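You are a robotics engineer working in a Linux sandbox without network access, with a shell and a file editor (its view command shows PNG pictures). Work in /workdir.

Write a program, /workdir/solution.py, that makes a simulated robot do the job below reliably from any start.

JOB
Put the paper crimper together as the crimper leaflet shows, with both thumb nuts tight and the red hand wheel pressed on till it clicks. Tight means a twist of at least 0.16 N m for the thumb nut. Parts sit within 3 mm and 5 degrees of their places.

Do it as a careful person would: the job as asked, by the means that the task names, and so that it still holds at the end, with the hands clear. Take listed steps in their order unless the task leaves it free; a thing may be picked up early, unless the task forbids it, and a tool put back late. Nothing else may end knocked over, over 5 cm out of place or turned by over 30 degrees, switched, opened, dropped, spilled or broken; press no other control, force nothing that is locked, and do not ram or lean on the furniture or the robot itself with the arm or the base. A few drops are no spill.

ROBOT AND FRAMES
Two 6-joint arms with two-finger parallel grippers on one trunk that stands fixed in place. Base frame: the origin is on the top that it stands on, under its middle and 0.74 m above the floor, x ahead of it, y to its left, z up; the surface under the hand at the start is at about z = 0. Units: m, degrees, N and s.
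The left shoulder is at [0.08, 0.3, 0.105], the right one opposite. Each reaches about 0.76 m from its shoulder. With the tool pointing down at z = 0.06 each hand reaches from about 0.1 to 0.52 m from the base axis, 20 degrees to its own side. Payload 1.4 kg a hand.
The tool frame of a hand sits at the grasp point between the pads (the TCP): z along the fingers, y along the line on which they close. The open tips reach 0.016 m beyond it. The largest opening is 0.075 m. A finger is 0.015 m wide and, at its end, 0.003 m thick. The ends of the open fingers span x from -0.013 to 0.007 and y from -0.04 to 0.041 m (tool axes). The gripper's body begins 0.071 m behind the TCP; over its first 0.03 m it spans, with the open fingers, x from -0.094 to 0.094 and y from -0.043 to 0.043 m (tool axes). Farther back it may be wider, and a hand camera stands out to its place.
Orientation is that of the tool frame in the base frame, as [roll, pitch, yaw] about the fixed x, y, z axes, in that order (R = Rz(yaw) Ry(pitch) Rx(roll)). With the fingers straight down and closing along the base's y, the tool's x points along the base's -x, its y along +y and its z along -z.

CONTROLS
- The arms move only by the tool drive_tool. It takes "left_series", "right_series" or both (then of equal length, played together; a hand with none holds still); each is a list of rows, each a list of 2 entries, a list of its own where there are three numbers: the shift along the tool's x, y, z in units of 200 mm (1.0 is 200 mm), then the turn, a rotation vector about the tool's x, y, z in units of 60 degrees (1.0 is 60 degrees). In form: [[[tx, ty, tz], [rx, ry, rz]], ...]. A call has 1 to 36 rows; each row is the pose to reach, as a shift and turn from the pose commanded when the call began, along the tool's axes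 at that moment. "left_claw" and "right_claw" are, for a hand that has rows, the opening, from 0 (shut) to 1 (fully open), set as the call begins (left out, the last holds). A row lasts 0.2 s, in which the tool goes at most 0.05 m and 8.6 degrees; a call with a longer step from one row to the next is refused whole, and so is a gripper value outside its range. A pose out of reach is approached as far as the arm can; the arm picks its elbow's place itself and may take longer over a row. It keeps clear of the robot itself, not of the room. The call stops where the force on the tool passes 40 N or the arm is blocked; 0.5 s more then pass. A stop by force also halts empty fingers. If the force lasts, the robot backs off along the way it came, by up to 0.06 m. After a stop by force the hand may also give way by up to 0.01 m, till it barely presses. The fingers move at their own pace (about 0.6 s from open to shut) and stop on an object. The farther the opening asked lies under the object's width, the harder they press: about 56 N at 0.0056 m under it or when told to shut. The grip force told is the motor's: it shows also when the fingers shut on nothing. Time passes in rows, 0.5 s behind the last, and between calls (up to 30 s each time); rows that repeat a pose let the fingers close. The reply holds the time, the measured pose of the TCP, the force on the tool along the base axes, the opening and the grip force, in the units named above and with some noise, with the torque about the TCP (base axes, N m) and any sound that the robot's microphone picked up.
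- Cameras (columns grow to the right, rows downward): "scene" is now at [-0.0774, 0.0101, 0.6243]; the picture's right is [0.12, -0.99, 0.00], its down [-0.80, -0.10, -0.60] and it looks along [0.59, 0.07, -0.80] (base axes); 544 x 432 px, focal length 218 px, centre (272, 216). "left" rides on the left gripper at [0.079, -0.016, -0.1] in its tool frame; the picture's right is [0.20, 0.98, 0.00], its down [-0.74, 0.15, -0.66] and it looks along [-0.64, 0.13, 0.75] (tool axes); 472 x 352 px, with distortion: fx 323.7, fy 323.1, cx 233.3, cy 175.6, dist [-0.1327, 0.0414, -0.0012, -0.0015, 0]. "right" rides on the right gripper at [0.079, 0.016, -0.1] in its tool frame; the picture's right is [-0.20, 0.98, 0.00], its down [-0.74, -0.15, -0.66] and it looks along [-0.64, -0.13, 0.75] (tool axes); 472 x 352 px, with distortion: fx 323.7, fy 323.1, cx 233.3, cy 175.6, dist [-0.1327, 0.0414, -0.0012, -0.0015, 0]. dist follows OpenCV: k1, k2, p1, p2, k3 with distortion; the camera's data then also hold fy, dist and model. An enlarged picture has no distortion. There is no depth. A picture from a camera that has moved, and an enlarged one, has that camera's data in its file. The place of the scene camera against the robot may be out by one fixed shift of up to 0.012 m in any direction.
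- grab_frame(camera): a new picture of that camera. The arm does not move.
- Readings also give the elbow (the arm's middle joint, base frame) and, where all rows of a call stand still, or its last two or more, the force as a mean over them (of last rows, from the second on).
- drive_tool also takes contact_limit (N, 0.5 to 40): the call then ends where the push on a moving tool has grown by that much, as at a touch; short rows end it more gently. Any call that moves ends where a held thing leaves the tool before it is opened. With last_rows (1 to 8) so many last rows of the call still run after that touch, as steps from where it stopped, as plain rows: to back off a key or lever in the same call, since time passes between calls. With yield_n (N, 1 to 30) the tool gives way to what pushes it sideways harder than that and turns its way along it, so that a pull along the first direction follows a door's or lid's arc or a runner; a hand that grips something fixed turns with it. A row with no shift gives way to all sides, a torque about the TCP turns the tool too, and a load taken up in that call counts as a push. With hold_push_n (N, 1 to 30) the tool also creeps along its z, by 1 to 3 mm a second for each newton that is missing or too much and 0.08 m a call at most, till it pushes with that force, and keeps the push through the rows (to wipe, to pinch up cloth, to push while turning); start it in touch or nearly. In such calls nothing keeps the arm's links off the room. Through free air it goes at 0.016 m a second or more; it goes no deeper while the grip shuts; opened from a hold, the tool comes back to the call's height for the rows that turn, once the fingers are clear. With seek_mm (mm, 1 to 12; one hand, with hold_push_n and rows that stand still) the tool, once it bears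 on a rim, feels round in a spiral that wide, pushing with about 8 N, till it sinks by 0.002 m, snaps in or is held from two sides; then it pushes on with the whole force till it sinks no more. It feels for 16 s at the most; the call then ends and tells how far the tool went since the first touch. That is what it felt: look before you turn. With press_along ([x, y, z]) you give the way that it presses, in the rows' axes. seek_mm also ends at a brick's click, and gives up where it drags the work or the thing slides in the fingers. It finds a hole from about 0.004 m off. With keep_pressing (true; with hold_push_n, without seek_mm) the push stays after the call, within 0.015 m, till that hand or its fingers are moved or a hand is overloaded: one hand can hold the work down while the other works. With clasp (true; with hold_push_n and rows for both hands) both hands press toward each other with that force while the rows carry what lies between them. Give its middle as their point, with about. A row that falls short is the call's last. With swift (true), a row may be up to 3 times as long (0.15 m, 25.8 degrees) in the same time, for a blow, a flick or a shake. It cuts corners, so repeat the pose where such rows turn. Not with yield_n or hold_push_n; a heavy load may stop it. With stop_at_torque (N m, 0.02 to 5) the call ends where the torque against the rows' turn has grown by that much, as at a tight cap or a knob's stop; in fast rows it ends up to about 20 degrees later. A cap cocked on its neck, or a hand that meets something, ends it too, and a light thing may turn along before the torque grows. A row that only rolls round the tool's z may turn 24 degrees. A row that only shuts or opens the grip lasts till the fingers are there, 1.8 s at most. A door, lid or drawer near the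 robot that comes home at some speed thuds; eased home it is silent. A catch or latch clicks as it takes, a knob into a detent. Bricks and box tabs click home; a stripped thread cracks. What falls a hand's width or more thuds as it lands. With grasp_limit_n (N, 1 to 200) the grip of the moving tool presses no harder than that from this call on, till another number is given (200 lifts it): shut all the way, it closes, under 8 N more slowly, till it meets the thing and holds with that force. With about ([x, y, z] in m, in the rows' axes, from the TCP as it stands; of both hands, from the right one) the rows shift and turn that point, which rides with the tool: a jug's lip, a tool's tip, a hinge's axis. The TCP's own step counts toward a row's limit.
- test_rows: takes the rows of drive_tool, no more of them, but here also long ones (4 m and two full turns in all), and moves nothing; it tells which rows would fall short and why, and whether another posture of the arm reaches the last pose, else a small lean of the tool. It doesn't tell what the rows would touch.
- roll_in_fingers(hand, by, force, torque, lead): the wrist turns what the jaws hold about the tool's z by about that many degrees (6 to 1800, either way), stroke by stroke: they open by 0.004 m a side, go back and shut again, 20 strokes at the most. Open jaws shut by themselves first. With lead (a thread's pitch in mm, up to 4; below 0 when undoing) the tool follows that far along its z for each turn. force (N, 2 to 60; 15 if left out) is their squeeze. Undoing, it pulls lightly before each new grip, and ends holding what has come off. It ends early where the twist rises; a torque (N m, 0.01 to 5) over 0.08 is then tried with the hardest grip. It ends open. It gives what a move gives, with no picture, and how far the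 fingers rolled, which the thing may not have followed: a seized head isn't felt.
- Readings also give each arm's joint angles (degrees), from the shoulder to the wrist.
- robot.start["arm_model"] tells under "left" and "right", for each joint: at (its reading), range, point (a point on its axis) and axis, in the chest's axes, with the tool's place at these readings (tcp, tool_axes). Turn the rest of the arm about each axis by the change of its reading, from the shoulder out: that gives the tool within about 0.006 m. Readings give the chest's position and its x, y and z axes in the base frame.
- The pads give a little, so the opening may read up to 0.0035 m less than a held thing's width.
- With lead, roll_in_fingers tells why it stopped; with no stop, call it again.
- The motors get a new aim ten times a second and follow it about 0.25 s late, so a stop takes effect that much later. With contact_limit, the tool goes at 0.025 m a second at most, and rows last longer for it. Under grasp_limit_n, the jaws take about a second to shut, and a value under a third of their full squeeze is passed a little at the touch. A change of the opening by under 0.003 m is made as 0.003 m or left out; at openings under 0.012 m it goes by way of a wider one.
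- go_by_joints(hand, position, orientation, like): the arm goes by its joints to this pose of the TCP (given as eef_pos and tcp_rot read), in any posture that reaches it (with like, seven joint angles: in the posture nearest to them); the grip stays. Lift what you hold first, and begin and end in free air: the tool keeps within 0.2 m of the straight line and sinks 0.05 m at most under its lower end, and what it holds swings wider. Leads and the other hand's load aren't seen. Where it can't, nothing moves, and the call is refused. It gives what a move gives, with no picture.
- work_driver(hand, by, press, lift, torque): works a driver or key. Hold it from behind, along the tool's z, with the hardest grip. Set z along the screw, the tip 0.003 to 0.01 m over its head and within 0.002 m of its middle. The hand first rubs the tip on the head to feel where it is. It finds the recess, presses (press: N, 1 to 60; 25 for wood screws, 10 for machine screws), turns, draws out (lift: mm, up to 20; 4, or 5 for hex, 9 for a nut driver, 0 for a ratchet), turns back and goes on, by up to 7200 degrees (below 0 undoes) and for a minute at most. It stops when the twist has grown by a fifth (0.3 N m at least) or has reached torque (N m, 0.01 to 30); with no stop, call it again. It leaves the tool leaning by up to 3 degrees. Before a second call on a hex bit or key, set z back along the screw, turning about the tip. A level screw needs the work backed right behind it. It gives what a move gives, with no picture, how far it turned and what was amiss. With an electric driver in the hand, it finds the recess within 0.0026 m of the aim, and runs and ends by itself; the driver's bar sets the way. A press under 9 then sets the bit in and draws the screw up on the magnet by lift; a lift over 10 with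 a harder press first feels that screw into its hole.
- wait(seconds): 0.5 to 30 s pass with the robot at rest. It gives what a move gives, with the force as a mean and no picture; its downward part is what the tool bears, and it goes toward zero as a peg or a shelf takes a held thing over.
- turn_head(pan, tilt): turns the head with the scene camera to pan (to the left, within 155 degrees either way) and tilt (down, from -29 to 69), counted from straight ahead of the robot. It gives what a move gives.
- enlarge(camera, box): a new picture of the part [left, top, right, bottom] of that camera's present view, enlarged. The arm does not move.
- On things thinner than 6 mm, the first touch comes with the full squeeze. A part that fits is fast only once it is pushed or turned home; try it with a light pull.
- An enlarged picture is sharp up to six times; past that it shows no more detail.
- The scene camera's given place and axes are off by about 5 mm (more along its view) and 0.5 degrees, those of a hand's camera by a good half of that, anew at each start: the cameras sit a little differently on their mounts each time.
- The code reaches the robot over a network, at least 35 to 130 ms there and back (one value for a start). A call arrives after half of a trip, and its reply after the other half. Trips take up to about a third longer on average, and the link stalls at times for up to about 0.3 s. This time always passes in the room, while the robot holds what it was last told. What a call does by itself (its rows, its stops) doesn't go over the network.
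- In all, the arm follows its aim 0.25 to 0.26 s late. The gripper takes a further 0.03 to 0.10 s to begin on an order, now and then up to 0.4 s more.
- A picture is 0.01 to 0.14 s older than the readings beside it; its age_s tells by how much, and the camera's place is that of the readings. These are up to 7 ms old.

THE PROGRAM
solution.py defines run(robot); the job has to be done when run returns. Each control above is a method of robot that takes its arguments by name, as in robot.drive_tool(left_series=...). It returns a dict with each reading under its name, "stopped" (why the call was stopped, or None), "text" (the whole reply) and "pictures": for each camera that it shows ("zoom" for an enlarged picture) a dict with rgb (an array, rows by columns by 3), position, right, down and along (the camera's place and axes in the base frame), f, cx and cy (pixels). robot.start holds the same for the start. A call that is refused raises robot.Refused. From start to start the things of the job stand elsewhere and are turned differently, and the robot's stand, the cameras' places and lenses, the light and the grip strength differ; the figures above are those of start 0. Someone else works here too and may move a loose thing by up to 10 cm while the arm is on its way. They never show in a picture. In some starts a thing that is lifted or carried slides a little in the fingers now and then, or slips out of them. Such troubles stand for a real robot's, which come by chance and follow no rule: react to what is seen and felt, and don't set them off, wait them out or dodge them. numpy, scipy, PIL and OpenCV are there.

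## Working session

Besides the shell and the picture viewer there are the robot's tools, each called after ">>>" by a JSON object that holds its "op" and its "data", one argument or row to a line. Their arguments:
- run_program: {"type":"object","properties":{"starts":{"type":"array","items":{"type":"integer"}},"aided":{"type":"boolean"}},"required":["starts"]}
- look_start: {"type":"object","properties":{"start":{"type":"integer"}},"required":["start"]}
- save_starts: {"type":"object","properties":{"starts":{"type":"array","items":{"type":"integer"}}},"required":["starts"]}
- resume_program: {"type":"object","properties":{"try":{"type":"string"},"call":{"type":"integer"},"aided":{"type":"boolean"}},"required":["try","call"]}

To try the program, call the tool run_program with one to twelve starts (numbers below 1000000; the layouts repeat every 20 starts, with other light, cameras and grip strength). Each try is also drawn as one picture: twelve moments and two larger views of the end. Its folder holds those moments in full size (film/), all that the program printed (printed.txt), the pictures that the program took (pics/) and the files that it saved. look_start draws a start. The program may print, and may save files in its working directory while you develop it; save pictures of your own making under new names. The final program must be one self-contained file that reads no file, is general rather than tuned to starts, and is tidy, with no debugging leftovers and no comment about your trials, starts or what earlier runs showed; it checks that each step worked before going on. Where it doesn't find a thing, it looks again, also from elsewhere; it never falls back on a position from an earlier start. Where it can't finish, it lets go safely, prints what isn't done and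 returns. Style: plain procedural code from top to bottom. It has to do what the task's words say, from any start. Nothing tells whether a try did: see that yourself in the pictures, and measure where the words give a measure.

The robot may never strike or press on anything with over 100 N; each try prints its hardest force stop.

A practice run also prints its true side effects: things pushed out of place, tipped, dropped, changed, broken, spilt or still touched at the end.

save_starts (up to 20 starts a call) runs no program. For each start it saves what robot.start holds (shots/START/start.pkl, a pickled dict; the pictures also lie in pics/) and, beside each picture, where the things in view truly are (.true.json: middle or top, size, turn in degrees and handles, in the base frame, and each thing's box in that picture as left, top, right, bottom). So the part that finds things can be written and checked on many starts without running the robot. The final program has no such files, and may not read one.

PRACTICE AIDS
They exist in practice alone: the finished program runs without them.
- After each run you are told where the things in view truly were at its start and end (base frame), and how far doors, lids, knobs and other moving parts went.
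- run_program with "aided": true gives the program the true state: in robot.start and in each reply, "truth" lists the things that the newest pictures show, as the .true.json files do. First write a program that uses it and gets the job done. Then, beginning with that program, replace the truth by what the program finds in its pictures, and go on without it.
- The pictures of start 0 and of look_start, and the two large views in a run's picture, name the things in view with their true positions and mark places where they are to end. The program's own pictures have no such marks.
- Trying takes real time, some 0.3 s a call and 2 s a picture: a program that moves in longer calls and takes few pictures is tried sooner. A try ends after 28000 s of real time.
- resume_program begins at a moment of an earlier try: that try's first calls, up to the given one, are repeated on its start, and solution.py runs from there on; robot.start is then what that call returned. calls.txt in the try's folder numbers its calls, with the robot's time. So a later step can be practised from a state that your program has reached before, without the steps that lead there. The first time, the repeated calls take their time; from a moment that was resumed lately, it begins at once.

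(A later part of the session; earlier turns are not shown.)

```bash
cd /workdir && ls && ls src exp tools && wc src/*.py && cat mk.sh && rm -rf /tmp/src_047 && cp -r src /tmp/src_047
```

```text
__pycache__
exp
mk.sh
pics
runs
shots
solution.py
src
start0
tools
view
exp:
base.py
dbg.py
e0.py
e1.py
e10.py
e11.py
e12.py
e13.py
e14.py
e15.py
e16.py
e2.py
e3.py
e33.py
e35.py
e36.py
e4.py
e40.py
e41.py
e42.py
e43.py
e5.py
e6.py
e7.py
e8.py
e9.py

src:
10_geom.py
20_shapes.py
25_parts.py
30_see.py
40_kin.py
50_arm.py
55_look.py
60_find.py
65_plan.py
70_handle.py
75_fasten.py
80_job.py

tools:
board_test.py
cal0.py
cal1.py
cal2.py
cal3.py
cal4.py
dev.py
drop_test.py
find_test.py
k1.py
k2.py
k3.py
k4.py
kin.py
lay.py
mont.py
plan_test.py
reach2.py
reach3.py
reach4.py
res.sh
review_test.py
s.sh
seat_test.py
st.py
sub.py
z.py
   97   310  2341 src/10_geom.py
  165  1312  8533 src/20_shapes.py
   67   598  4181 src/25_parts.py
  190  1362  9913 src/30_see.py
   62   415  2767 src/40_kin.py
  217  1364 10294 src/50_arm.py
  110   741  6211 src/55_look.py
  175  1197  9240 src/60_find.py
  240  1605 11901 src/65_plan.py
  281  1644 12553 src/70_handle.py
  117   738  5117 src/75_fasten.py
  156   770  6498 src/80_job.py
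 1877 12056 89549 total
#!/bin/bash
cd /workdir; if [ -z "$1" ]; then cat src/*.py > solution.py; else cat src/*.py exp/dbg.py exp/$1.py > solution.py; fi; python3 -m py_compile solution.py
```

```bash
cd /workdir && cat src/10*.py src/2*.py
```

```text
from contextlib import suppress
from itertools import dropwhile, product
from types import SimpleNamespace as Record

import cv2
import numpy as np
from scipy.spatial import ConvexHull
from scipy.spatial.transform import Rotation

MM = 0.001
DEG = np.pi / 180
X, Y, Z = np.eye(3)


# ---------------------------------------------------------------- poses, as 4 x 4 matrices

def pose(place=(0, 0, 0), axes=np.eye(3)):
    T = np.eye(4)
    T[:3, :3], T[:3, 3] = axes, place
    return T


def unit(v):
    return np.asarray(v, float) / np.maximum(np.linalg.norm(v, axis=-1, keepdims=True), 1e-12)


def spin(vector):
    return cv2.Rodrigues(np.asarray(vector, float))[0]


def turn(axis, degrees):
    return spin(degrees * DEG * unit(axis))


def rotvec(axes):
    return Rotation.from_matrix(axes).as_rotvec()


def angle(a, b):
    return np.arccos(np.clip(unit(a) @ unit(b), -1, 1)) / DEG


def inverse(T):
    return pose(-T[:3, :3].T @ T[:3, 3], T[:3, :3].T)


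def carry(T, points):
    return np.asarray(points) @ T[:3, :3].T + T[:3, 3]


def shifted(T, by):
    return pose(T[:3, 3] + by, T[:3, :3])


def gap(A, B):
    """Shift and turn, along the outer frame's axes, that lead from pose A to pose B."""
    return np.r_[B[:3, 3] - A[:3, 3], rotvec(B[:3, :3] @ A[:3, :3].T)]


def is_close(A, B, shift, tilt):
    """Whether two poses are within so many mm and degrees of each other."""
    step = gap(A, B)
    return np.linalg.norm(step[:3]) < shift * MM and np.linalg.norm(step[3:]) < tilt * DEG


def stepped(T, step):
    return pose(T[:3, 3] + step[:3], spin(step[3:]) @ T[:3, :3])


def own_gap(A, B):
    """The same, along A's own axes."""
    return gap(np.eye(4), inverse(A) @ B)


def own_step(T, step):
    return T @ pose(step[:3], spin(step[3:]))


def plane_grid(xs, ys, z):
    return np.stack(np.meshgrid(xs, ys, z, indexing="ij"), -1)[:, :, 0]


def on_ray(eye, point, height):
    return eye + (point - eye) * (height - eye[2]) / (point[..., 2:] - eye[2])


def frame(T, parent=None):
    """A pose that pictures can correct, possibly riding on another one."""
    return Record(pose=T, parent=parent)


def world(node):
    return node.pose if node.parent is None else world(node.parent) @ node.pose


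def rides_on(node, other):
    return node is not None and (node is other or rides_on(node.parent, other))


# ---------------------------------------------------------------- shapes made of convex solids (sizes in mm)

TEAL, GREEN, WARM, PALE, BRASS, RED, DARK = range(7)


def ring(radius, x=0.0, y=0.0, sides=32):
    a = np.arange(sides) * 2 * np.pi / sides
    return np.c_[x + radius * np.cos(a), y + radius * np.sin(a)]


def prism(outline, low, high):
    return np.array([[x, y, z] for z in (low, high) for x, y in outline]) * MM


def box(x0, x1, y0, y1, low, high):
    return prism([(x0, y0), (x1, y0), (x1, y1), (x0, y1)], low, high)


def axle(radius, y0, y1):
    return prism(ring(radius), y0, y1)[:, [0, 2, 1]]


def hole(radius, x, y, z):
    """Edge points of a hole's rim in a level face at height z, which looks away from z = 0."""
    out = np.c_[ring(1, sides=24), np.zeros(24)]
    normal = np.sign(z) * Z - 0.02 * out
    return np.c_[(np.array([x, y, z]) + radius * out) * MM, np.cross(Z, out), normal, normal, -out]


def lobed(y):
    """Edge points of the hand wheel's wavy rim at y."""
    a = np.arange(128) * 2 * np.pi / 128
    places = (19.5 - 0.8 * np.cos(16 * a))[:, None] * np.c_[np.cos(a), 0 * a, np.sin(a)] + y * Y
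    along = unit(np.roll(places, -1, 0) - np.roll(places, 1, 0))
    face, side = np.tile(np.sign(y) * Y, (128, 1)), np.cross(Y, along)
    return np.c_[places * MM, along, face, side, unit(face + side)]


def edges_of(corners, spacing):
    """Points on a solid's edges: place, direction, the two faces' normals and the way out."""
    hull, rows = ConvexHull(corners), []
    for i, (face, others) in enumerate(zip(hull.simplices, hull.neighbors)):
        for k, j in enumerate(others):
            n1, n2 = hull.equations[i, :3], hull.equations[j, :3]
            if j > i and n1 @ n2 < 0.9999:
                a, b = corners[np.delete(face, k)]
                count = max(1, int(np.linalg.norm(b - a) / spacing))
                places = a + np.outer(np.arange(count) + 0.5, b - a) / count
                rows.append(np.c_[places, np.tile(np.r_[unit(b - a), n1, n2, unit(n1 + n2)], (count, 1))])
    return np.vstack(rows)


def shape(tint, solids, spacing, holes=(), sheen=0.0, graze=0.0):
    """The solids' planes, bounding balls and free edge points.

    Sheen is how readily it mirrors other colours; graze is the sine of the angle below which its faces mirror alone.
    """
    planes = [np.unique(ConvexHull(s).equations.round(8), axis=0) for s in solids]
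    edges = list(holes)
    for i, solid in enumerate(solids):
        e = edges_of(solid, spacing * MM)
        for p in planes[:i] + planes[i + 1:]:
            e = e[(e[:, :3] @ p[:, :3].T + p[:, 3]).max(1) > 1e-5]
        edges.append(e)
    balls = [(s.mean(0), np.linalg.norm(s - s.mean(0), axis=1).max()) for s in solids]
    edges, corners = np.vstack(edges), np.vstack(solids)
    probes = np.vstack([corners, edges[:, :3]])
    probes = probes[np.unique((probes / (3 * MM)).round(), axis=0, return_index=True)[1]]
    return Record(tint=tint, sheen=sheen, graze=graze, planes=planes, balls=balls, edges=edges, corners=corners, probes=probes)


def hidden(points, eye, things):
    """Which of the points the things hide from the eye."""
    out = np.zeros(len(points), bool)
    for form, node in things:
        T = world(node)
        start, rays = carry(inverse(T), eye), (points - eye) @ T[:3, :3]
        ways = unit(rays)
        for p, (middle, radius) in zip(form.planes, form.balls):
            near = ((middle - start) ** 2).sum() - (ways @ (middle - start)) ** 2 < radius ** 2
            if near.any():
                height, rate = p[:, :3] @ start + p[:, 3] + 1e-4, rays[near] @ p[:, :3].T
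                t = -height / np.where(np.abs(rate) < 1e-12, 1e-12, rate)
                enter, leave = np.where(rate < 0, t, 0).max(1), np.where(rate >= 0, t, 1).min(1)
                out[near] |= np.maximum(enter, 0) < np.minimum(leave, 1)
    return out


def depth_outside(points, things):
    """How far each point lies outside the nearest solid; below zero inside."""
    out = np.full(len(points), 1.0)
    for form, node in things:
        local = carry(inverse(world(node)), points)
        for p, (middle, radius) in zip(form.planes, form.balls):
            near = ((local - middle) ** 2).sum(1) < (radius + 0.03) ** 2
            if near.any():
                out[near] = np.minimum(out[near], (local[near] @ p[:, :3].T + p[:, 3]).max(1))
    return out


def distance(movers, things):
    """The least gap between two sets of things."""
    points = [np.vstack([carry(world(node), form.probes) for form, node in group]) for group in (movers, things)]
    return min(depth_outside(points[0], things).min(), depth_outside(points[1], movers).min())


# ---------------------------------------------------------------- the crimper, about the stand's middle on the table

SIDES = (1, -1)
MAT_TOP, POST_TOP, STUD_TOP = 10, 93, 117.7
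STAND = shape(TEAL, [box(-40, 40, -85, 85, MAT_TOP, 22)]
              + [box(x0, x1, 55 * s - 7, 55 * s + 7, 22, top) for s in SIDES
                 for x0, x1, top in ((-23, -5.5, POST_TOP), (-5.5, 5.5, 40), (5.5, 23, POST_TOP))], 2.5)
STUDS = shape(WARM, [prism(ring(3, 17 * s, 55 * s, 16), POST_TOP, STUD_TOP) for s in SIDES], 2)
MAT = shape(GREEN, [box(-93, 156.5, -285, 285, MAT_TOP - 0.5, MAT_TOP)], 8)
RAILS = shape(WARM, [box(-93, 156.5, 273.8 * s, 285 * s, MAT_TOP, 27) for s in SIDES], 10)
PEGS = shape(WARM, [box(x - 7, x + 7, y - 6, y + 6, MAT_TOP, 26.5) for x in (-50, -22) for y in (-146, -212)], 4)
RISERS = shape(WARM, [box(38, 78, y - 5, y + 5, MAT_TOP, 20) for y in (-146, -226)], 4)
CHOCKS = shape(WARM, [box(x + 13 * a - 3, x + 13 * a + 3, y + 36 * b - 4, y + 36 * b + 4, MAT_TOP, 15)
                      for x, y in ((22, 196), (-40, 200)) for a in SIDES for b in SIDES]
               + [box(x - 3, x + 3, 178, 194, MAT_TOP, 16) for x in (83, 115)], 10)
BOARD = shape(WARM, [box(-93, 156.5, -285, 285, 0, MAT_TOP - 0.5)], 100)
TABLE = shape(WARM, [box(-600, 600, -900, 900, -30, 0)], 1000)
LEAFLET = shape(PALE, [np.array([(x, y, z) for x, z in ((170, 0), (310, 265), (370, 0)) for y in (-300, 300)]) * MM], 30)

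ROLLER = [axle(14.4, -47, 47), axle(5, 47, 61)]
IDLER = shape(PALE, ROLLER + [axle(5, -61, -47)], 2, sheen=0.4)
DRIVER = shape(PALE, ROLLER + [axle(5, -63, -47), axle(8, -67, -63), axle(3.8, -81, -67)], 2, sheen=0.4)
BLOCK = shape(BRASS, [box(-23, 23, -7, 7, -5, 5), box(-5, 5, -6, 6, -20, -5)], 1.2,
              [hole(3.5, x, 0, z) for x in (-17, 17) for z in (-5, 5)], sheen=0.2, graze=0.33)
PLATE = shape(PALE, [prism(np.vstack([ring(4, 21 * a, 62 * b, 16) for a in SIDES for b in SIDES]), -3, 3)], 2,
              [hole(3.5, 17 * s, 55 * s, z) for s in SIDES for z in (-3, 3)])
NUT = shape(DARK, [prism(ring(12.8, sides=48), -4, 7), prism(ring(6), -7, -4)], 1.5, [hole(3.2, 0, 0, 7)], sheen=0.3)
WHEEL = shape(RED, [np.vstack([lobed(y)[4::8, :3] for y in (-10, 10)])], 1.5, graze=0.33)
WHEEL.edges = np.vstack([WHEEL.edges[np.abs(WHEEL.edges[:, 4]) > 0.9], lobed(-10), lobed(10)])


# ---------------------------------------------------------------- the hand, about the TCP

def finger(side):
    """One finger beside its pad's plane, from cross sections: z, x of back and front, inner y, outer y of both."""
    cuts = [(16, -5.8, 5.1, 0, 2.9, 2.9), (3.8, -17, 5.3, 0, 5.1, 0.5), (-9.7, -28.3, 5.1, 0.6, 7.3, 1),
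            (-55.4, -69.9, 5.7, 3.6, 25.9, 15)]
    layers = [[(front, inner, z), (front, a, z), (back, inner, z), (back, b, z)] for z, back, front, inner, a, b in cuts]
    return shape(DARK, [np.array(low + high) * [1, side, 1] * MM for low, high in zip(layers, layers[1:])], 1.5)


def knuckle(side):
    wedge = [(x, y * side, z) for x, z in ((6, -55), (-50, -36), (-94, -53), (-94, -80), (6, -80))
             for y in (2, 27 if z < -50 else 14)]
    return shape(DARK, [np.array(wedge) * MM], 8)


FINGERS = [finger(s) for s in SIDES]
KNUCKLES = [knuckle(s) for s in SIDES]
PALMS = {s: shape(DARK, [box(-94, 6, -45, 45, -101, -69), prism(ring(33, -44, 0, 8), -205, -101),
                         prism([(-15, -3 * s - 8), (-15, -3 * s + 8), (66, -16 * s - 8), (66, -16 * s + 8)], -117, -103)], 10)
         for s in SIDES}
LENS = shape(DARK, [box(-14, 14, -14, 14, -26, 1.5)], 8)
MAST = np.vstack([prism(ring(50, -z / 4, sides=16), z, z + 1) for z in (0, 480)])
TRUNK = shape(DARK, [MAST] + [prism(ring(80, 60, 300 * s, 12), 0, 160) for s in SIDES]
              + [box(25, 108, 190 * s, 300 * s, 0, 12) for s in SIDES], 30)
LINK = shape(DARK, [prism(ring(50, sides=8), -45, 305)], 100)


# ---------------------------------------------------------------- the parts and the leaflet's steps

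def hand_axes(heading, pitch):
    """Fingers down and the camera looking toward the heading; pitch leans the fingers that way."""
    return turn(Z, heading) @ turn(Y, 180 - pitch)


def grips(heading, width, reaches, floor, cost=0.0, aside=0):
    """Tool poses on a part: the tips reach past its middle, or a point aside along its y, but not below the floor (mm)."""
    out = []
    for pitch in range(-180, 180, 5):
        axes = hand_axes(heading, pitch)
        for k, reach in enumerate(reaches):
            tip = reach * axes[:, 2] + aside * Y
            tip[2] = max(tip[2], floor + 5.5 * abs(np.sin(pitch * DEG)))
            out.append(Record(pose=pose((tip - 16 * axes[:, 2]) * MM, axes), width=width * MM, cost=cost + k))
    return out


def make_part(name, form, holds, rests=(), twins=(), round_about=np.zeros(3), tilts=()):
    """Rests are the further ways in which it can lie, first on its side; twins are the turns that leave it the same.

    Set down at one of the tilts, it still rights itself.
    """
    node = frame(np.eye(4))
    return Record(name=name, form=form, frame=node, thing=(form, node), grips=holds, round_about=round_about,
                  rests=[np.eye(3), *rests], twins=np.array([pose(axes=R) for R in (np.eye(3), *twins)]),
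                  tilts=(0, *tilts), radius=np.linalg.norm(form.corners, axis=1).max(), known=False, placed=False)


def make_parts():
    half_turn, over = [turn(Z, 180)], [turn(X, 90), turn(X, 180)]
    lobes, knurls = [turn(Y, 22.5 * k) for k in range(1, 16)], [turn(Z, 15 * k) for k in range(1, 24)]
    roller = grips(90, 27, (8, 4), -8) + grips(-90, 27, (8, 4), -8)
    block = grips(0, 14, (5, 2), -4.2) + grips(90, 46, (5, 3, 1, -1), -4.2, cost=2)
    plate = [grip for aside in (0, 30, -30) for grip in grips(90, 50, (6, 1.5), -6, abs(aside) / 5, aside)]
    wheel = grips(90, 39, (8, 5), -8, aside=-3) + grips(-90, 39, (8, 5), -8)
    return ([make_part("driving roller", DRIVER, roller, round_about=Y),
             make_part("idler roller", IDLER, roller, twins=half_turn, round_about=Y),
             make_part("bridge plate", PLATE, plate, twins=half_turn),
             make_part("hand wheel", WHEEL, wheel, [turn(X, -90), turn(X, 90), turn(Y, 11)], lobes, Y, (14, -14))]
            + [make_part("pressure block", BLOCK, block, over + [turn(Y, 38)], half_turn, tilts=(7, -7)) for _ in SIDES]
            + [make_part("thumb nut", NUT, grips(0, 26, (4, 2), -4), over, knurls, Z, (14, -14)) for _ in SIDES])


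def step_of(label, name, seat, key, entry, pitches, shift, tilt, stop=0, way=-Z):
    """A part goes along the way to its seat. Over the last mm, the entry, it fits closely, first at the key point.

    It slides as far as the stop; the rest takes a thread or a press. The pitches are the hand's least, best and
    greatest one there; shift and tilt tell how well the part must be in line.
    """
    return Record(label=label, name=name, seat=np.array(seat) * MM, key=np.array(key) * MM, entry=entry * MM, stop=stop * MM, way=way,
                  pitches=pitches, tolerance=spread(shift, tilt), twin=np.eye(4), part=None, tries=0)


def make_steps():
    posts, close = [("left", 1), ("right", -1)], (0.35, 0.35, 2)
    return ([step_of(name, name, (0, 0, z), (0, 0, 0), 105.5 - z, (0, 25, 45), (0.9, 0.45, 2), (0.9, 30, 0.8))
             for name, z in (("driving roller", 45.6), ("idler roller", 72.6))]
            + [step_of(side + " pressure block", "pressure block", (0, 55 * s, 98.7), (17 * s, 0, -5), STUD_TOP - 93.7,
                       (-50, 12, 64), close, (2, 1.5, 1.5)) for side, s in posts]
            + [step_of("bridge plate", "bridge plate", (0, 0, 107), (0, 0, -3), STUD_TOP - 104, (0, 20, 45), close, (0.8, 1.5, 0.3))]
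            + [step_of(side + " thumb nut", "thumb nut", (17 * s, 55 * s, 117), (0, 0, -7), STUD_TOP - 110,
                       (15, 18, 25), close, (1.5, 1.5, 30), 6) for side, s in posts]
            + [step_of("hand wheel", "hand wheel", (0, -77, 45.6), (0, 10, 0), 14, (35, 55, 65), (0.35, 2, 0.35), (1.2, 30, 1.2), 3, Y)])
```

```bash
cd /workdir && cat src/30*.py src/40*.py src/50*.py
```

```text
# ---------------------------------------------------------------- pictures and fitting shapes to them

CONTRAST = np.array([[0.58, 0.58, 0.58], [1.4, -1.4, 0], [0.8, 0.8, -1.6]], np.float32)


def ramp(x, low, high):
    return np.clip((x - low) / (high - low), 0, 1)


def camera_pose(picture):
    u, _, v = np.linalg.svd(np.c_[picture["right"], picture["down"], picture["along"]])
    return pose(picture["position"], u @ v)


def make_view(picture, node, mat_colour, robot=()):
    """A picture made ready for fitting; robot lists the robot's own shapes that may stand in its way."""
    rgb = cv2.GaussianBlur(picture["rgb"].astype(np.float32), (0, 0), 0.8)
    logs = np.log(rgb + 6)
    chroma = np.dstack([logs[..., 0] - logs[..., 1], logs[..., 2] - logs[..., 1], logs.mean(2)])
    view = Record(rgb=rgb, chroma=chroma, frame=node, f=picture["f"], size=np.array(rgb.shape[1::-1]), robot=list(robot),
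                  centre=np.array([picture["cx"], picture["cy"]], float))
    sort_colours(view, mat_colour)
    return view


def sort_colours(view, mat_colour):
    """Maps of how much each pixel looks like each material, judged against the cutting mat's colour."""
    red, blue, light = np.moveaxis(view.chroma - np.float32(mat_colour), 2, 0)
    warm, teal = ramp(red, 0.07, 0.14), ramp(-red, 0.1, 0.24)
    brass = warm * ramp(-blue - 0.6 * red, 0.1, 0.24)
    crimson = ramp(red + 0.5 * blue, 0.5, 0.68)
    dark = np.maximum(warm * ramp(-light, 0.15, 0.5), 0.5 * (1 - teal) * ramp(-light, 0.7, 1)) * (1 - brass) * (1 - crimson)
    pale = warm * ramp(blue - 0.3 * red, -0.22, -0.14) * ramp(light, -0.5, -0.2) * (1 - crimson)
    view.tints = [teal, (1 - warm) * (1 - teal), warm, pale, brass, crimson, dark]


def pixels(view, points):
    """Where points, given in the camera's frame, appear."""
    return view.centre + view.f * points[..., :2] / np.maximum(points[..., 2:], 1e-3)


def project(view, points):
    return pixels(view, carry(inverse(world(view.frame)), points))


def in_view(view, uv, margin=0):
    return ((uv > margin) & (uv < view.size - margin)).all(-1)


def sample(image, uv, smooth=cv2.INTER_LINEAR):
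    uv = (uv - 0.5).astype(np.float32)
    return cv2.remap(image, uv[..., 0], uv[..., 1], smooth, borderMode=cv2.BORDER_REPLICATE)


def outline(view, thing, others):
    """The thing's visible edge points: in space, in the picture, their outward normals, and which are on its rim."""
    form, node = thing
    camera = world(view.frame)
    T = inverse(camera) @ world(node)
    p = carry(T, form.edges[:, :3])
    along, n1, n2, out = (form.edges[:, k:k + 3] @ T[:3, :3].T for k in (3, 6, 9, 12))
    facing, bend = -(np.stack([n1, n2]) * unit(p)).sum(2), (n1 * n2).sum(1)
    front1, front2 = facing > 0
    uv = pixels(view, p)
    keep = np.where((bend < 0.9) | (bend > 0.9999), facing.max(0) > form.graze, front1 != front2)
    keep &= (p[:, 2] > 0.02) & in_view(view, uv, 4) & (np.abs((unit(p) * along).sum(1)) < 0.97)
    p, along, out, uv, rim = p[keep], along[keep], out[keep], uv[keep], (front1 != front2)[keep]
    across = unit(np.cross(p, along))
    across *= np.where((across * out).sum(1) < 0, -1, 1)[:, None]
    step = across * p[:, 2:] * 3 / view.f
    eye, others = camera[:3, 3], [other for other in others + view.robot if other[0] is not form or other[1] is not node]
    covered = hidden(carry(camera, np.vstack([p - step, p + step]) * 0.985), eye, others).reshape(2, -1).any(0)
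    keep = ~covered & ~hidden(carry(camera, p), eye, [thing])
    rim &= ~hidden(carry(camera, 3 * (p + step)), eye, [thing])
    return Record(view=view, thing=thing, points=p[keep], uv=uv[keep], normal=unit(across[keep, :2]), rim=rim[keep])


def picture_motion(line, nodes):
    """How the outline's points move in the picture as each frame steps along and about its own axes."""
    view, p = line.view, line.points
    to_camera = inverse(world(view.frame))
    rates = np.zeros((len(p), 3, 6 * len(nodes)))
    for k, node in enumerate(nodes):
        sign = rides_on(line.thing[1], node) - rides_on(view.frame, node)
        T = to_camera @ world(node)
        for i in range(3):
            rates[:, :, 6 * k + i] = sign * T[:3, i]
            rates[:, :, 6 * k + 3 + i] = sign * np.cross(T[:3, i], p - T[:3, 3])
    depth = p[:, 2, None, None]
    return view.f * (rates[:, :2] - p[:, :2, None] / depth * rates[:, 2:]) / depth


def edge_peaks(line, reach):
    """Along each normal, the places of colour steps and how well each suits the thing."""
    s = np.arange(-reach - 3, reach + 3.01, 0.5)
    across = line.uv[:, None] + s[None, :, None] * line.normal[:, None]
    sideways = 1.3 * line.normal[:, None, ::-1] * [1, -1]
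    colour = sum(sample(line.view.rgb, across + k * sideways, cv2.INTER_CUBIC) for k in (-1, 0, 1)) / 3
    tint = np.maximum(sample(line.view.tints[line.thing[0].tint], across), line.thing[0].sheen)
    step = np.linalg.norm((colour[:, 6:-4] - colour[:, 4:-6]) @ CONTRAST.T, axis=2)
    a, b, c = step[:, :-2], step[:, 1:-1], step[:, 2:]
    places = s[6:-6] + 0.5 * np.clip(0.5 * (a - c) / np.minimum(a - 2 * b + c, -1e-6), -1, 1)
    strength = np.minimum(b / (colour[:, 6:-6].mean(2) + 25) / 0.12, 1)
    inside, outside = np.maximum(tint[:, :-12], tint[:, 2:-10]), np.minimum(tint[:, 12:], tint[:, 10:-2])
    worth = ((b >= a) & (b > c)) * strength * inside * (1 - 0.6 * outside * line.rim[:, None])
    best = np.argsort(-worth * (1 - 0.3 * np.abs(places) / reach), axis=1)[:, :4]
    return np.take_along_axis(places, best, 1), np.take_along_axis(worth, best, 1)


def spread(shift, tilt):
    """Standard deviations of a frame along (mm) and about (degrees) its own axes."""
    return np.r_[np.broadcast_to(shift, 3) * MM, np.broadcast_to(tilt, 3) * DEG]


def sliding(shift, yaw):
    """The spread of a thing that stays flat on the table."""
    return spread((shift, shift, 0.01), (0.01, 0.01, yaw))


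def rough_fit(views, things, others, free):
    """Random search for the poses of the free frames at which the outlines lie on their materials' borders."""
    nodes, scale = [node for node, _ in free], np.concatenate([sd for _, sd in free])
    random = np.random.default_rng(0)
    mean, cover = np.zeros(len(scale)), np.eye(len(scale))
    lines = [outline(view, thing, others) for view in views for thing in things]
    probes = []
    for line in lines:
        k = np.flatnonzero(line.rim)
        k = k[::len(k) // 150 + 1]
        if len(k):
            probes.append((line, k, picture_motion(line, nodes)[k] * scale))
    for count in (4000, 1500, 1000, 700, 500, 500) if probes else ():
        tries = random.multivariate_normal(mean, cover, count)
        score = -0.3 * (tries ** 2).sum(1)
        for line, k, rates in probes:
            uv = line.uv[k] + np.einsum("nij,tj->tni", rates, tries)
            width = np.clip(0.4 * uv.std(0).mean(), 2.5, 0.004 * line.view.f / line.points[:, 2].mean() + 2)
            tint = cv2.GaussianBlur(line.view.tints[line.thing[0].tint], (0, 0), width / 2)
            contrast = sample(tint, uv - width * line.normal[k]) - sample(tint, uv + width * line.normal[k])
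            score += (contrast * in_view(line.view, uv)).sum(1)
        order = np.argsort(-score)[:60]
        weights = 0.93 ** np.arange(60)
        mean, cover = weights @ tries[order] / weights.sum(), 1.3 * np.cov(tries[order].T, aweights=weights) + 0.1 * cover
    for node, step in zip(nodes, (mean * scale).reshape(-1, 6)):
        node.pose = own_step(node.pose, step)


def fit(views, things, others, free, rough=False, rounds=(9, 5, 3), coarse=None):
    """Corrects the free frames, given as (frame, spread), till the things' edges lie on those in the views.

    The first round uses the coarse views alone, if any are named. Returns the covariance that is left.
    """
    nodes, stiffness = [node for node, _ in free], 1 / np.concatenate([sd for _, sd in free]) ** 2
    before, normal = [node.pose for node in nodes], np.diag(stiffness)
    if rough:
        rough_fit(views, things, others, free)
    for reach in rounds:
        used = coarse if coarse and reach == rounds[0] else views
        lines = [outline(view, thing, others) for view in used for thing in things]
        lines = [line for line in lines if len(line.uv)]
        if not lines:
            break
        places, worth = (np.vstack(x) for x in zip(*(edge_peaks(line, reach) for line in lines)))
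        rates = np.vstack([np.einsum("ni,nij->nj", line.normal, picture_motion(line, nodes)) for line in lines])
        noise = np.concatenate([0.8 + 0.4 * MM * line.view.f / line.points[:, 2] for line in lines])
        moved = np.concatenate([own_gap(T, node.pose) for T, node in zip(before, nodes)])
        step = np.zeros(len(moved))
        for width in np.geomspace(reach / 2, max(reach / 6, 0.8), 7):
            likely = worth * np.exp(-0.5 * ((places - (rates @ step)[:, None]) / width) ** 2)
            total = likely.sum(1) + 1e-9
            weight = total / (total + 0.3) / noise ** 2
            target = (likely * places).sum(1) / total
            normal = rates.T @ (rates * weight[:, None]) + np.diag(stiffness)
            step = np.linalg.solve(normal, rates.T @ (weight * target) - stiffness * moved)
        for node, part in zip(nodes, step.reshape(-1, 6)):
            node.pose = own_step(node.pose, part)
    return np.linalg.inv(normal)


def support(views, things, others):
    """The share of the things' edges that the views bear out, and the number of edge points in sight."""
    found = []
    for line in (outline(view, thing, others) for view in views for thing in things):
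        if len(line.uv):
            slack = 1.2 + 0.5 * MM * line.view.f / line.points[:, 2:]
            places, worth = edge_peaks(line, 5)
            found += list(np.minimum((worth * (np.abs(places) < slack)).max(1) / 0.35, 1))
    return (np.mean(found) if found else 0.0), len(found)


# ---------------------------------------------------------------- the arms' kinematics (angles in radians)

JOINTS = [0, 1, 3, 4, 5, 6]


def chain_of(start, name):
    model, chest = start["arm_model"][name], pose(start["chest position"], np.transpose(start["chest axes"]))
    at, limits, points, axes = (np.array(model[key], float)[JOINTS] for key in ("at", "range", "point", "axis"))
    u, _, v = np.linalg.svd(np.transpose(model["tool_axes"]))
    points, axes = carry(chest, points), unit(axes @ chest[:3, :3].T)
    wrist = points[5] + axes[5] * (axes[5] @ (points[4] - points[5]))
    return Record(at=at * DEG, limits=limits * DEG, points=points, axes=axes, wrist=wrist, tool=chest @ pose(model["tcp"], u @ v))


def forward(chain, q):
    """The tool's pose and the joints' axes and points at these joint angles."""
    T, axes, points = np.eye(4), [], []
    for axis, point, by in zip(chain.axes, chain.points, q - chain.at):
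        axes.append(T[:3, :3] @ axis)
        points.append(carry(T, point))
        R = spin(axis * by)
        T = T @ pose(point - R @ point, R)
    return T @ chain.tool, np.array(axes), np.array(points)


def tool_rates(chain, q):
    """Shift and turn of the tool for a unit turn of each joint."""
    T, axes, points = forward(chain, q)
    return np.vstack([np.cross(axes, T[:3, 3] - points).T, axes.T])


def swing(axis, a, b):
    return np.arctan2(np.linalg.det([axis, a, b]), a @ b - (a @ axis) * (b @ axis))


def joints_for(chain, T):
    """Joint angles that bring the tool to this pose, elbow up, or None where it is too far."""
    (a1, level, _, _, a5, a6), (p1, p2, p3, p4, _, _) = chain.axes, chain.points
    move = T @ inverse(chain.tool)
    q1 = swing(a1, chain.wrist - p1, carry(move, chain.wrist) - p1)
    back = spin(-q1 * a1)
    move = pose(p1 - back @ p1, back) @ move
    R = move[:3, :3]
    pitch = swing(level, np.cross(level, a6), np.cross(level, R @ a6))
    q5 = swing(a5, a6, spin(-pitch * level) @ R @ a6)
    q6 = swing(a6, a5, spin(-q5 * a5) @ spin(-pitch * level) @ R @ a5)
    reach = carry(move, chain.wrist) - spin(pitch * level) @ (chain.wrist - p4) - p2
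    upper, fore = p3 - p2, p4 - p3
    bend = (reach @ reach - upper @ upper - fore @ fore) / (2 * np.linalg.norm(upper) * np.linalg.norm(fore))
    if abs(bend) > 1:
        return None
    q3 = np.arccos(bend) - swing(level, upper, fore)
    q2 = swing(level, upper + spin(q3 * level) @ fore, reach)
    middle = chain.limits.mean(1)
    return (chain.at + [q1, q2, q3, pitch - q2 - q3, q5, q6] - middle + np.pi) % (2 * np.pi) - np.pi + middle


def leeway(chain, q):
    """Degrees to the nearest joint limit."""
    return -90 if q is None else min((q - chain.limits[:, 0]).min(), (chain.limits[:, 1] - q).min()) / DEG


# ---------------------------------------------------------------- where a hand truly is

FULL_OPENING = 75 * MM
PLAY = np.array([0.16, 0, 0, 0, 0.11, 0.08]) * DEG
FRICTION = np.array([0.62, 1.15, 0.9, 0.9, 0.85, 0.77]) * DEG
STIFFNESS = np.array([80, 80, 80, 10, 10, 10])
JERK = np.array([0.15, 0.25, 0.2, 0.15, 0.15, 0.15]) * DEG
WANDER = np.array([0.12, 0.1, 0.1, 0.15, 0.12, 0.15]) * DEG


def read_pose(reading, name):
    return pose(reading[name + "_eef_pos"], Rotation.from_euler("xyz", reading[name + "_tcp_rot"], degrees=True).as_matrix())


def make_arm(start, name):
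    """The errors are those of the joints' zeros, of the arm's foot, of the tool and of the joints' passing give."""
    chain, T = chain_of(start, name), read_pose(start, name)
    tool, q = frame(T), joints_for(chain, T)
    doubt = np.r_[np.array([0.5, 0.5, 0.6, 4, 1.5, 2]) * DEG, spread(15, 0.7), spread(2, 0.4), WANDER]
    arm = Record(name=name, side=1 if name == "left" else -1, chain=chain, tool=tool, q=q, command=T, play=np.zeros(6),
                 lead=np.array([-FRICTION, FRICTION]), errors=np.zeros(24), doubt=np.diag(doubt ** 2), opening=FULL_OPENING,
                 camera=frame(inverse(T) @ camera_pose(start["pictures"][name]), tool), held=None, touching=False,
                 snags=[], jaws=[frame(pose(s * FULL_OPENING / 2 * Y), tool) for s in SIDES])
    arm.things = list(zip(FINGERS + KNUCKLES, arm.jaws * 2)) + [(PALMS[arm.side], tool), (LENS, arm.camera)]
    return arm


def hand_at(arm, T, opening):
    jaws = [frame(T @ pose(s * opening / 2 * Y)) for s in SIDES]
    return list(zip(FINGERS + KNUCKLES, jaws * 2)) + [(PALMS[arm.side], frame(T)), (LENS, frame(T @ arm.camera.pose))]


def links(arm):
    """Rough shapes of the upper arm and the forearm."""
    _, axes, points = forward(arm.chain, arm.q)
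    ways = [unit(points[j + 1] - points[j]) for j in (1, 2)]
    return [(LINK, frame(pose(points[j], np.c_[axes[j], np.cross(way, axes[j]), way]))) for j, way in zip((1, 2), ways)]


def foot_error(arm):
    return own_step(pose(arm.chain.points[0]), arm.errors[6:12]) @ pose(-arm.chain.points[0])


def joint_error(arm):
    return arm.errors[:6] + arm.errors[18:] + arm.play


def true_pose(arm, q):
    return own_step(foot_error(arm) @ forward(arm.chain, q + joint_error(arm))[0], arm.errors[12:18])


def readings_for(arm, T):
    """The joint readings at which the tool truly has this pose."""
    q = joints_for(arm.chain, inverse(foot_error(arm)) @ T @ inverse(own_step(np.eye(4), arm.errors[12:18])))
    return None if q is None else q - joint_error(arm)


def learn_pose(arm, cover):
    """Kalman step on the arm's errors from the tool's pose as pictures have just corrected it, with its covariance."""
    seen, before = arm.tool.pose, arm.errors
    axes = np.kron(np.eye(2), seen[:3, :3])
    arm.doubt[18:, 18:] += arm.touching * np.diag(4 * WANDER) ** 2
    noise = 3 * axes @ cover[:6, :6] @ axes.T + np.diag(spread(0.08, 0.04) ** 2)
    for _ in range(3):
        T = true_pose(arm, arm.q)
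        joints, foot = tool_rates(arm.chain, arm.q + joint_error(arm)), np.eye(6)
        foot[:3, 3:] = np.cross(np.eye(3), T[:3, 3] - arm.chain.points[0]).T
        rates = np.hstack([joints, foot, np.kron(np.eye(2), T[:3, :3]), joints])
        gain = arm.doubt @ rates.T @ np.linalg.inv(rates @ arm.doubt @ rates.T + noise)
        arm.errors = before + gain @ (gap(T, seen) + rates @ (arm.errors - before))
    arm.doubt = arm.doubt - gain @ rates @ arm.doubt


def take_reading(arm, reading):
    q = joints_for(arm.chain, read_pose(reading, arm.name))
    kept = np.r_[np.ones(18), np.exp(-np.abs(q - arm.q) / (2 * DEG))]
    arm.errors = arm.errors * kept
    arm.doubt = arm.doubt * np.outer(kept, kept) + np.diag(np.r_[np.full(18, 1e-9), WANDER ** 2 * (1.1 - kept[18:] ** 2)])
    arm.play = np.clip(arm.play - (q - arm.q), -PLAY, PLAY)
    arm.q, arm.opening, arm.reading = q, reading[arm.name + "_grip_width"], read_pose(reading, arm.name)
    arm.tool.pose = true_pose(arm, q)
    for s, jaw in zip(SIDES, arm.jaws):
        jaw.pose = pose(s * arm.opening / 2 * Y)


# ---------------------------------------------------------------- moving against the joints' friction

def call(cell, control, **arguments):
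    reply = getattr(cell.robot, control)(**arguments)
    if "left_eef_pos" in reply:
        for arm in cell.arms:
            take_reading(arm, reply)
    cell.clicked |= any(sound in reply.get("text", "") for sound in ("snap", "click"))
    return reply


def rows_for(arm, aims):
    """Rows from the present command; a turn that passes half a circle goes on the same way round."""
    rows, last = [], np.zeros(3)
    for T in aims:
        shift, tilt = own_gap(arm.command, T).reshape(2, 3)
        last = min(tilt, tilt - 2 * np.pi * unit(tilt), key=lambda vector: np.linalg.norm(vector - last))
        rows.append([list(shift / 0.2), list(last / DEG / 60)])
    return {arm.name + "_series": rows}


def in_reach(cell, arm, aims):
    """Whether the robot would follow these commanded poses, which it doesn't where they come too near its body."""
    return "every row is in reach" in call(cell, "test_rows", **rows_for(arm, aims))["text"]


def restate(cell, arm):
    """A stop leaves the robot's command a little in doubt; a move by joints to the present pose sets it anew."""
    T = arm.command = arm.reading
    with suppress(cell.robot.Refused):
        call(cell, "go_by_joints", hand=arm.name, position=list(T[:3, 3]), like=list(np.insert(arm.q / DEG, 2, 0)),
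             orientation=list(Rotation.from_matrix(T[:3, :3]).as_euler("xyz", degrees=True)))


def drive(cell, arm, aims, **options):
    """Sends the commanded poses as rows and keeps track of the command; tells whether all of them were played."""
    for first in range(0, len(aims), 36):
        batch = aims[first:first + 36]
        if batch[-1] is not arm.command and not in_reach(cell, arm, batch):
            return False
        reply = call(cell, "drive_tool", **rows_for(arm, batch), **options)
        arm.command = batch[-1]
        if reply["stopped"] or "out of reach" in reply["text"]:
            restate(cell, arm)
            return False
    return True


def follow(cell, arm, path, pause=0, **options):
    """After so many still rows, leads the joints through the readings, each ahead by its friction, and then slackens."""
    q, lead, way = arm.q, arm.lead.mean(0), np.zeros(6)
    aims = [q + lead] * pause
    for target in path:
        way = np.where(np.abs(target - q) > 0.02 * DEG, np.sign(target - q), way)
        q, lead = target, arm.lead.mean(0) + way * (arm.lead[1] - arm.lead[0]) / 2
        aims.append(q + lead)
    aims += [q + lead] * 3 + [q + arm.lead.mean(0)]
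    poses = [arm.command]
    for aim in aims:
        step = gap(poses[-1], forward(arm.chain, within_limits(arm, aim, 0.4))[0])
        length = max(np.linalg.norm(step[:3]) / 0.045, np.linalg.norm(step[3:]) / (8 * DEG))
        count = int(length / (3 if options.get("swift") else 1)) + 1
        poses += [stepped(poses[-1], step * (k + 1) / count) for k in range(count)]
    done = drive(cell, arm, poses[1:], **options)
    if done and not arm.touching:
        short = np.clip(q - arm.q, -0.6 * DEG, 0.6 * DEG) * (way != 0)
        arm.lead += short * np.where(np.outer([-1, 1], way) > 0, 0.6, 0.25)
        arm.lead = np.clip(arm.lead, np.array([-FRICTION, FRICTION]) - DEG, np.array([-FRICTION, FRICTION]) + DEG)
    return done


def between(arm, q0, q1, pace):
    """Readings from q0 to q1 that start and end softly, at about pace metres a row."""
    length = max(np.abs(q1 - q0).max() * 0.22, np.linalg.norm(gap(true_pose(arm, q0), true_pose(arm, q1))[:3]))
    count = int(1.4 * length / pace) + 1
    return [q0 + (q1 - q0) * (0.5 - 0.5 * np.cos(np.pi * (k + 1) / count)) for k in range(count)]


def slide(cell, arm, T, pace=0.008, **options):
    """Moves the tool in a straight line."""
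    start = true_pose(arm, arm.q)
    step = gap(start, T)
    count = int(max(np.linalg.norm(step[:3]), 0.15 * np.linalg.norm(step[3:])) / pace) + 1
    path = [readings_for(arm, stepped(start, step * (k + 1) / count)) for k in range(count)]
    return follow(cell, arm, [within_limits(arm, q) for q in path if q is not None] or [arm.q], **options)


def within_limits(arm, q, margin=2):
    return np.clip(q, arm.chain.limits[:, 0] + margin * DEG, arm.chain.limits[:, 1] - margin * DEG)


def key_rates(arm, key):
    """How a frame that rides on the tool moves, along its own axes, for a unit turn of each joint."""
    T, rates = true_pose(arm, arm.q), tool_rates(arm.chain, arm.q + joint_error(arm))
    rates[:3] += np.cross(rates[3:].T, T[:3, :3] @ key[:3, 3]).T
    return np.kron(np.eye(2), (T @ key)[:3, :3].T) @ rates


def nudge(cell, arm, key, miss, tolerance):
    """Takes out a small miss with as few joints as will do, since each joint that moves jerks a little."""
    rates, miss, choices = key_rates(arm, key) / tolerance[:, None], miss / tolerance, []
    for bits in range(1, 64):
        used = (bits >> np.arange(6)) % 2 == 1
        A = rates * used
        by = np.linalg.solve(A.T @ A + np.eye(6) / (4 * DEG) ** 2, A.T @ miss)
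        choices.append((((miss - A @ by) ** 2).sum() + 0.5 * ((A * JERK) ** 2).sum(), bits, by))
    return follow(cell, arm, [within_limits(arm, arm.q + min(choices)[2])])


def settle(cell, arm, key, goal, tolerance, tries=6):
    """Nudges till, going by the joints' readings, the key frame is at the goal."""
    for _ in range(tries):
        miss = own_gap(true_pose(arm, arm.q) @ key, goal)
        if (np.abs(miss) < tolerance).all() or not nudge(cell, arm, key, miss, tolerance):
            break


def lean(cell, arm, force):
    """Tenses the joints' springs till the tool, where something holds it, bears on that with this force."""
    q0 = joints_for(arm.chain, arm.command)
    q1 = arm.q + arm.lead.mean(0) + tool_rates(arm.chain, arm.q)[:3].T @ force / STIFFNESS
    return drive(cell, arm, [forward(arm.chain, q0 + (q1 - q0) * min(1, k / 6))[0] for k in range(1, 9)])


def claw(arm, opening):
    return {arm.name + "_claw": float(np.clip(opening / FULL_OPENING, 0, 1))}


def set_opening(cell, arm, opening):
    drive(cell, arm, [arm.command] * 3, **claw(arm, opening))
```

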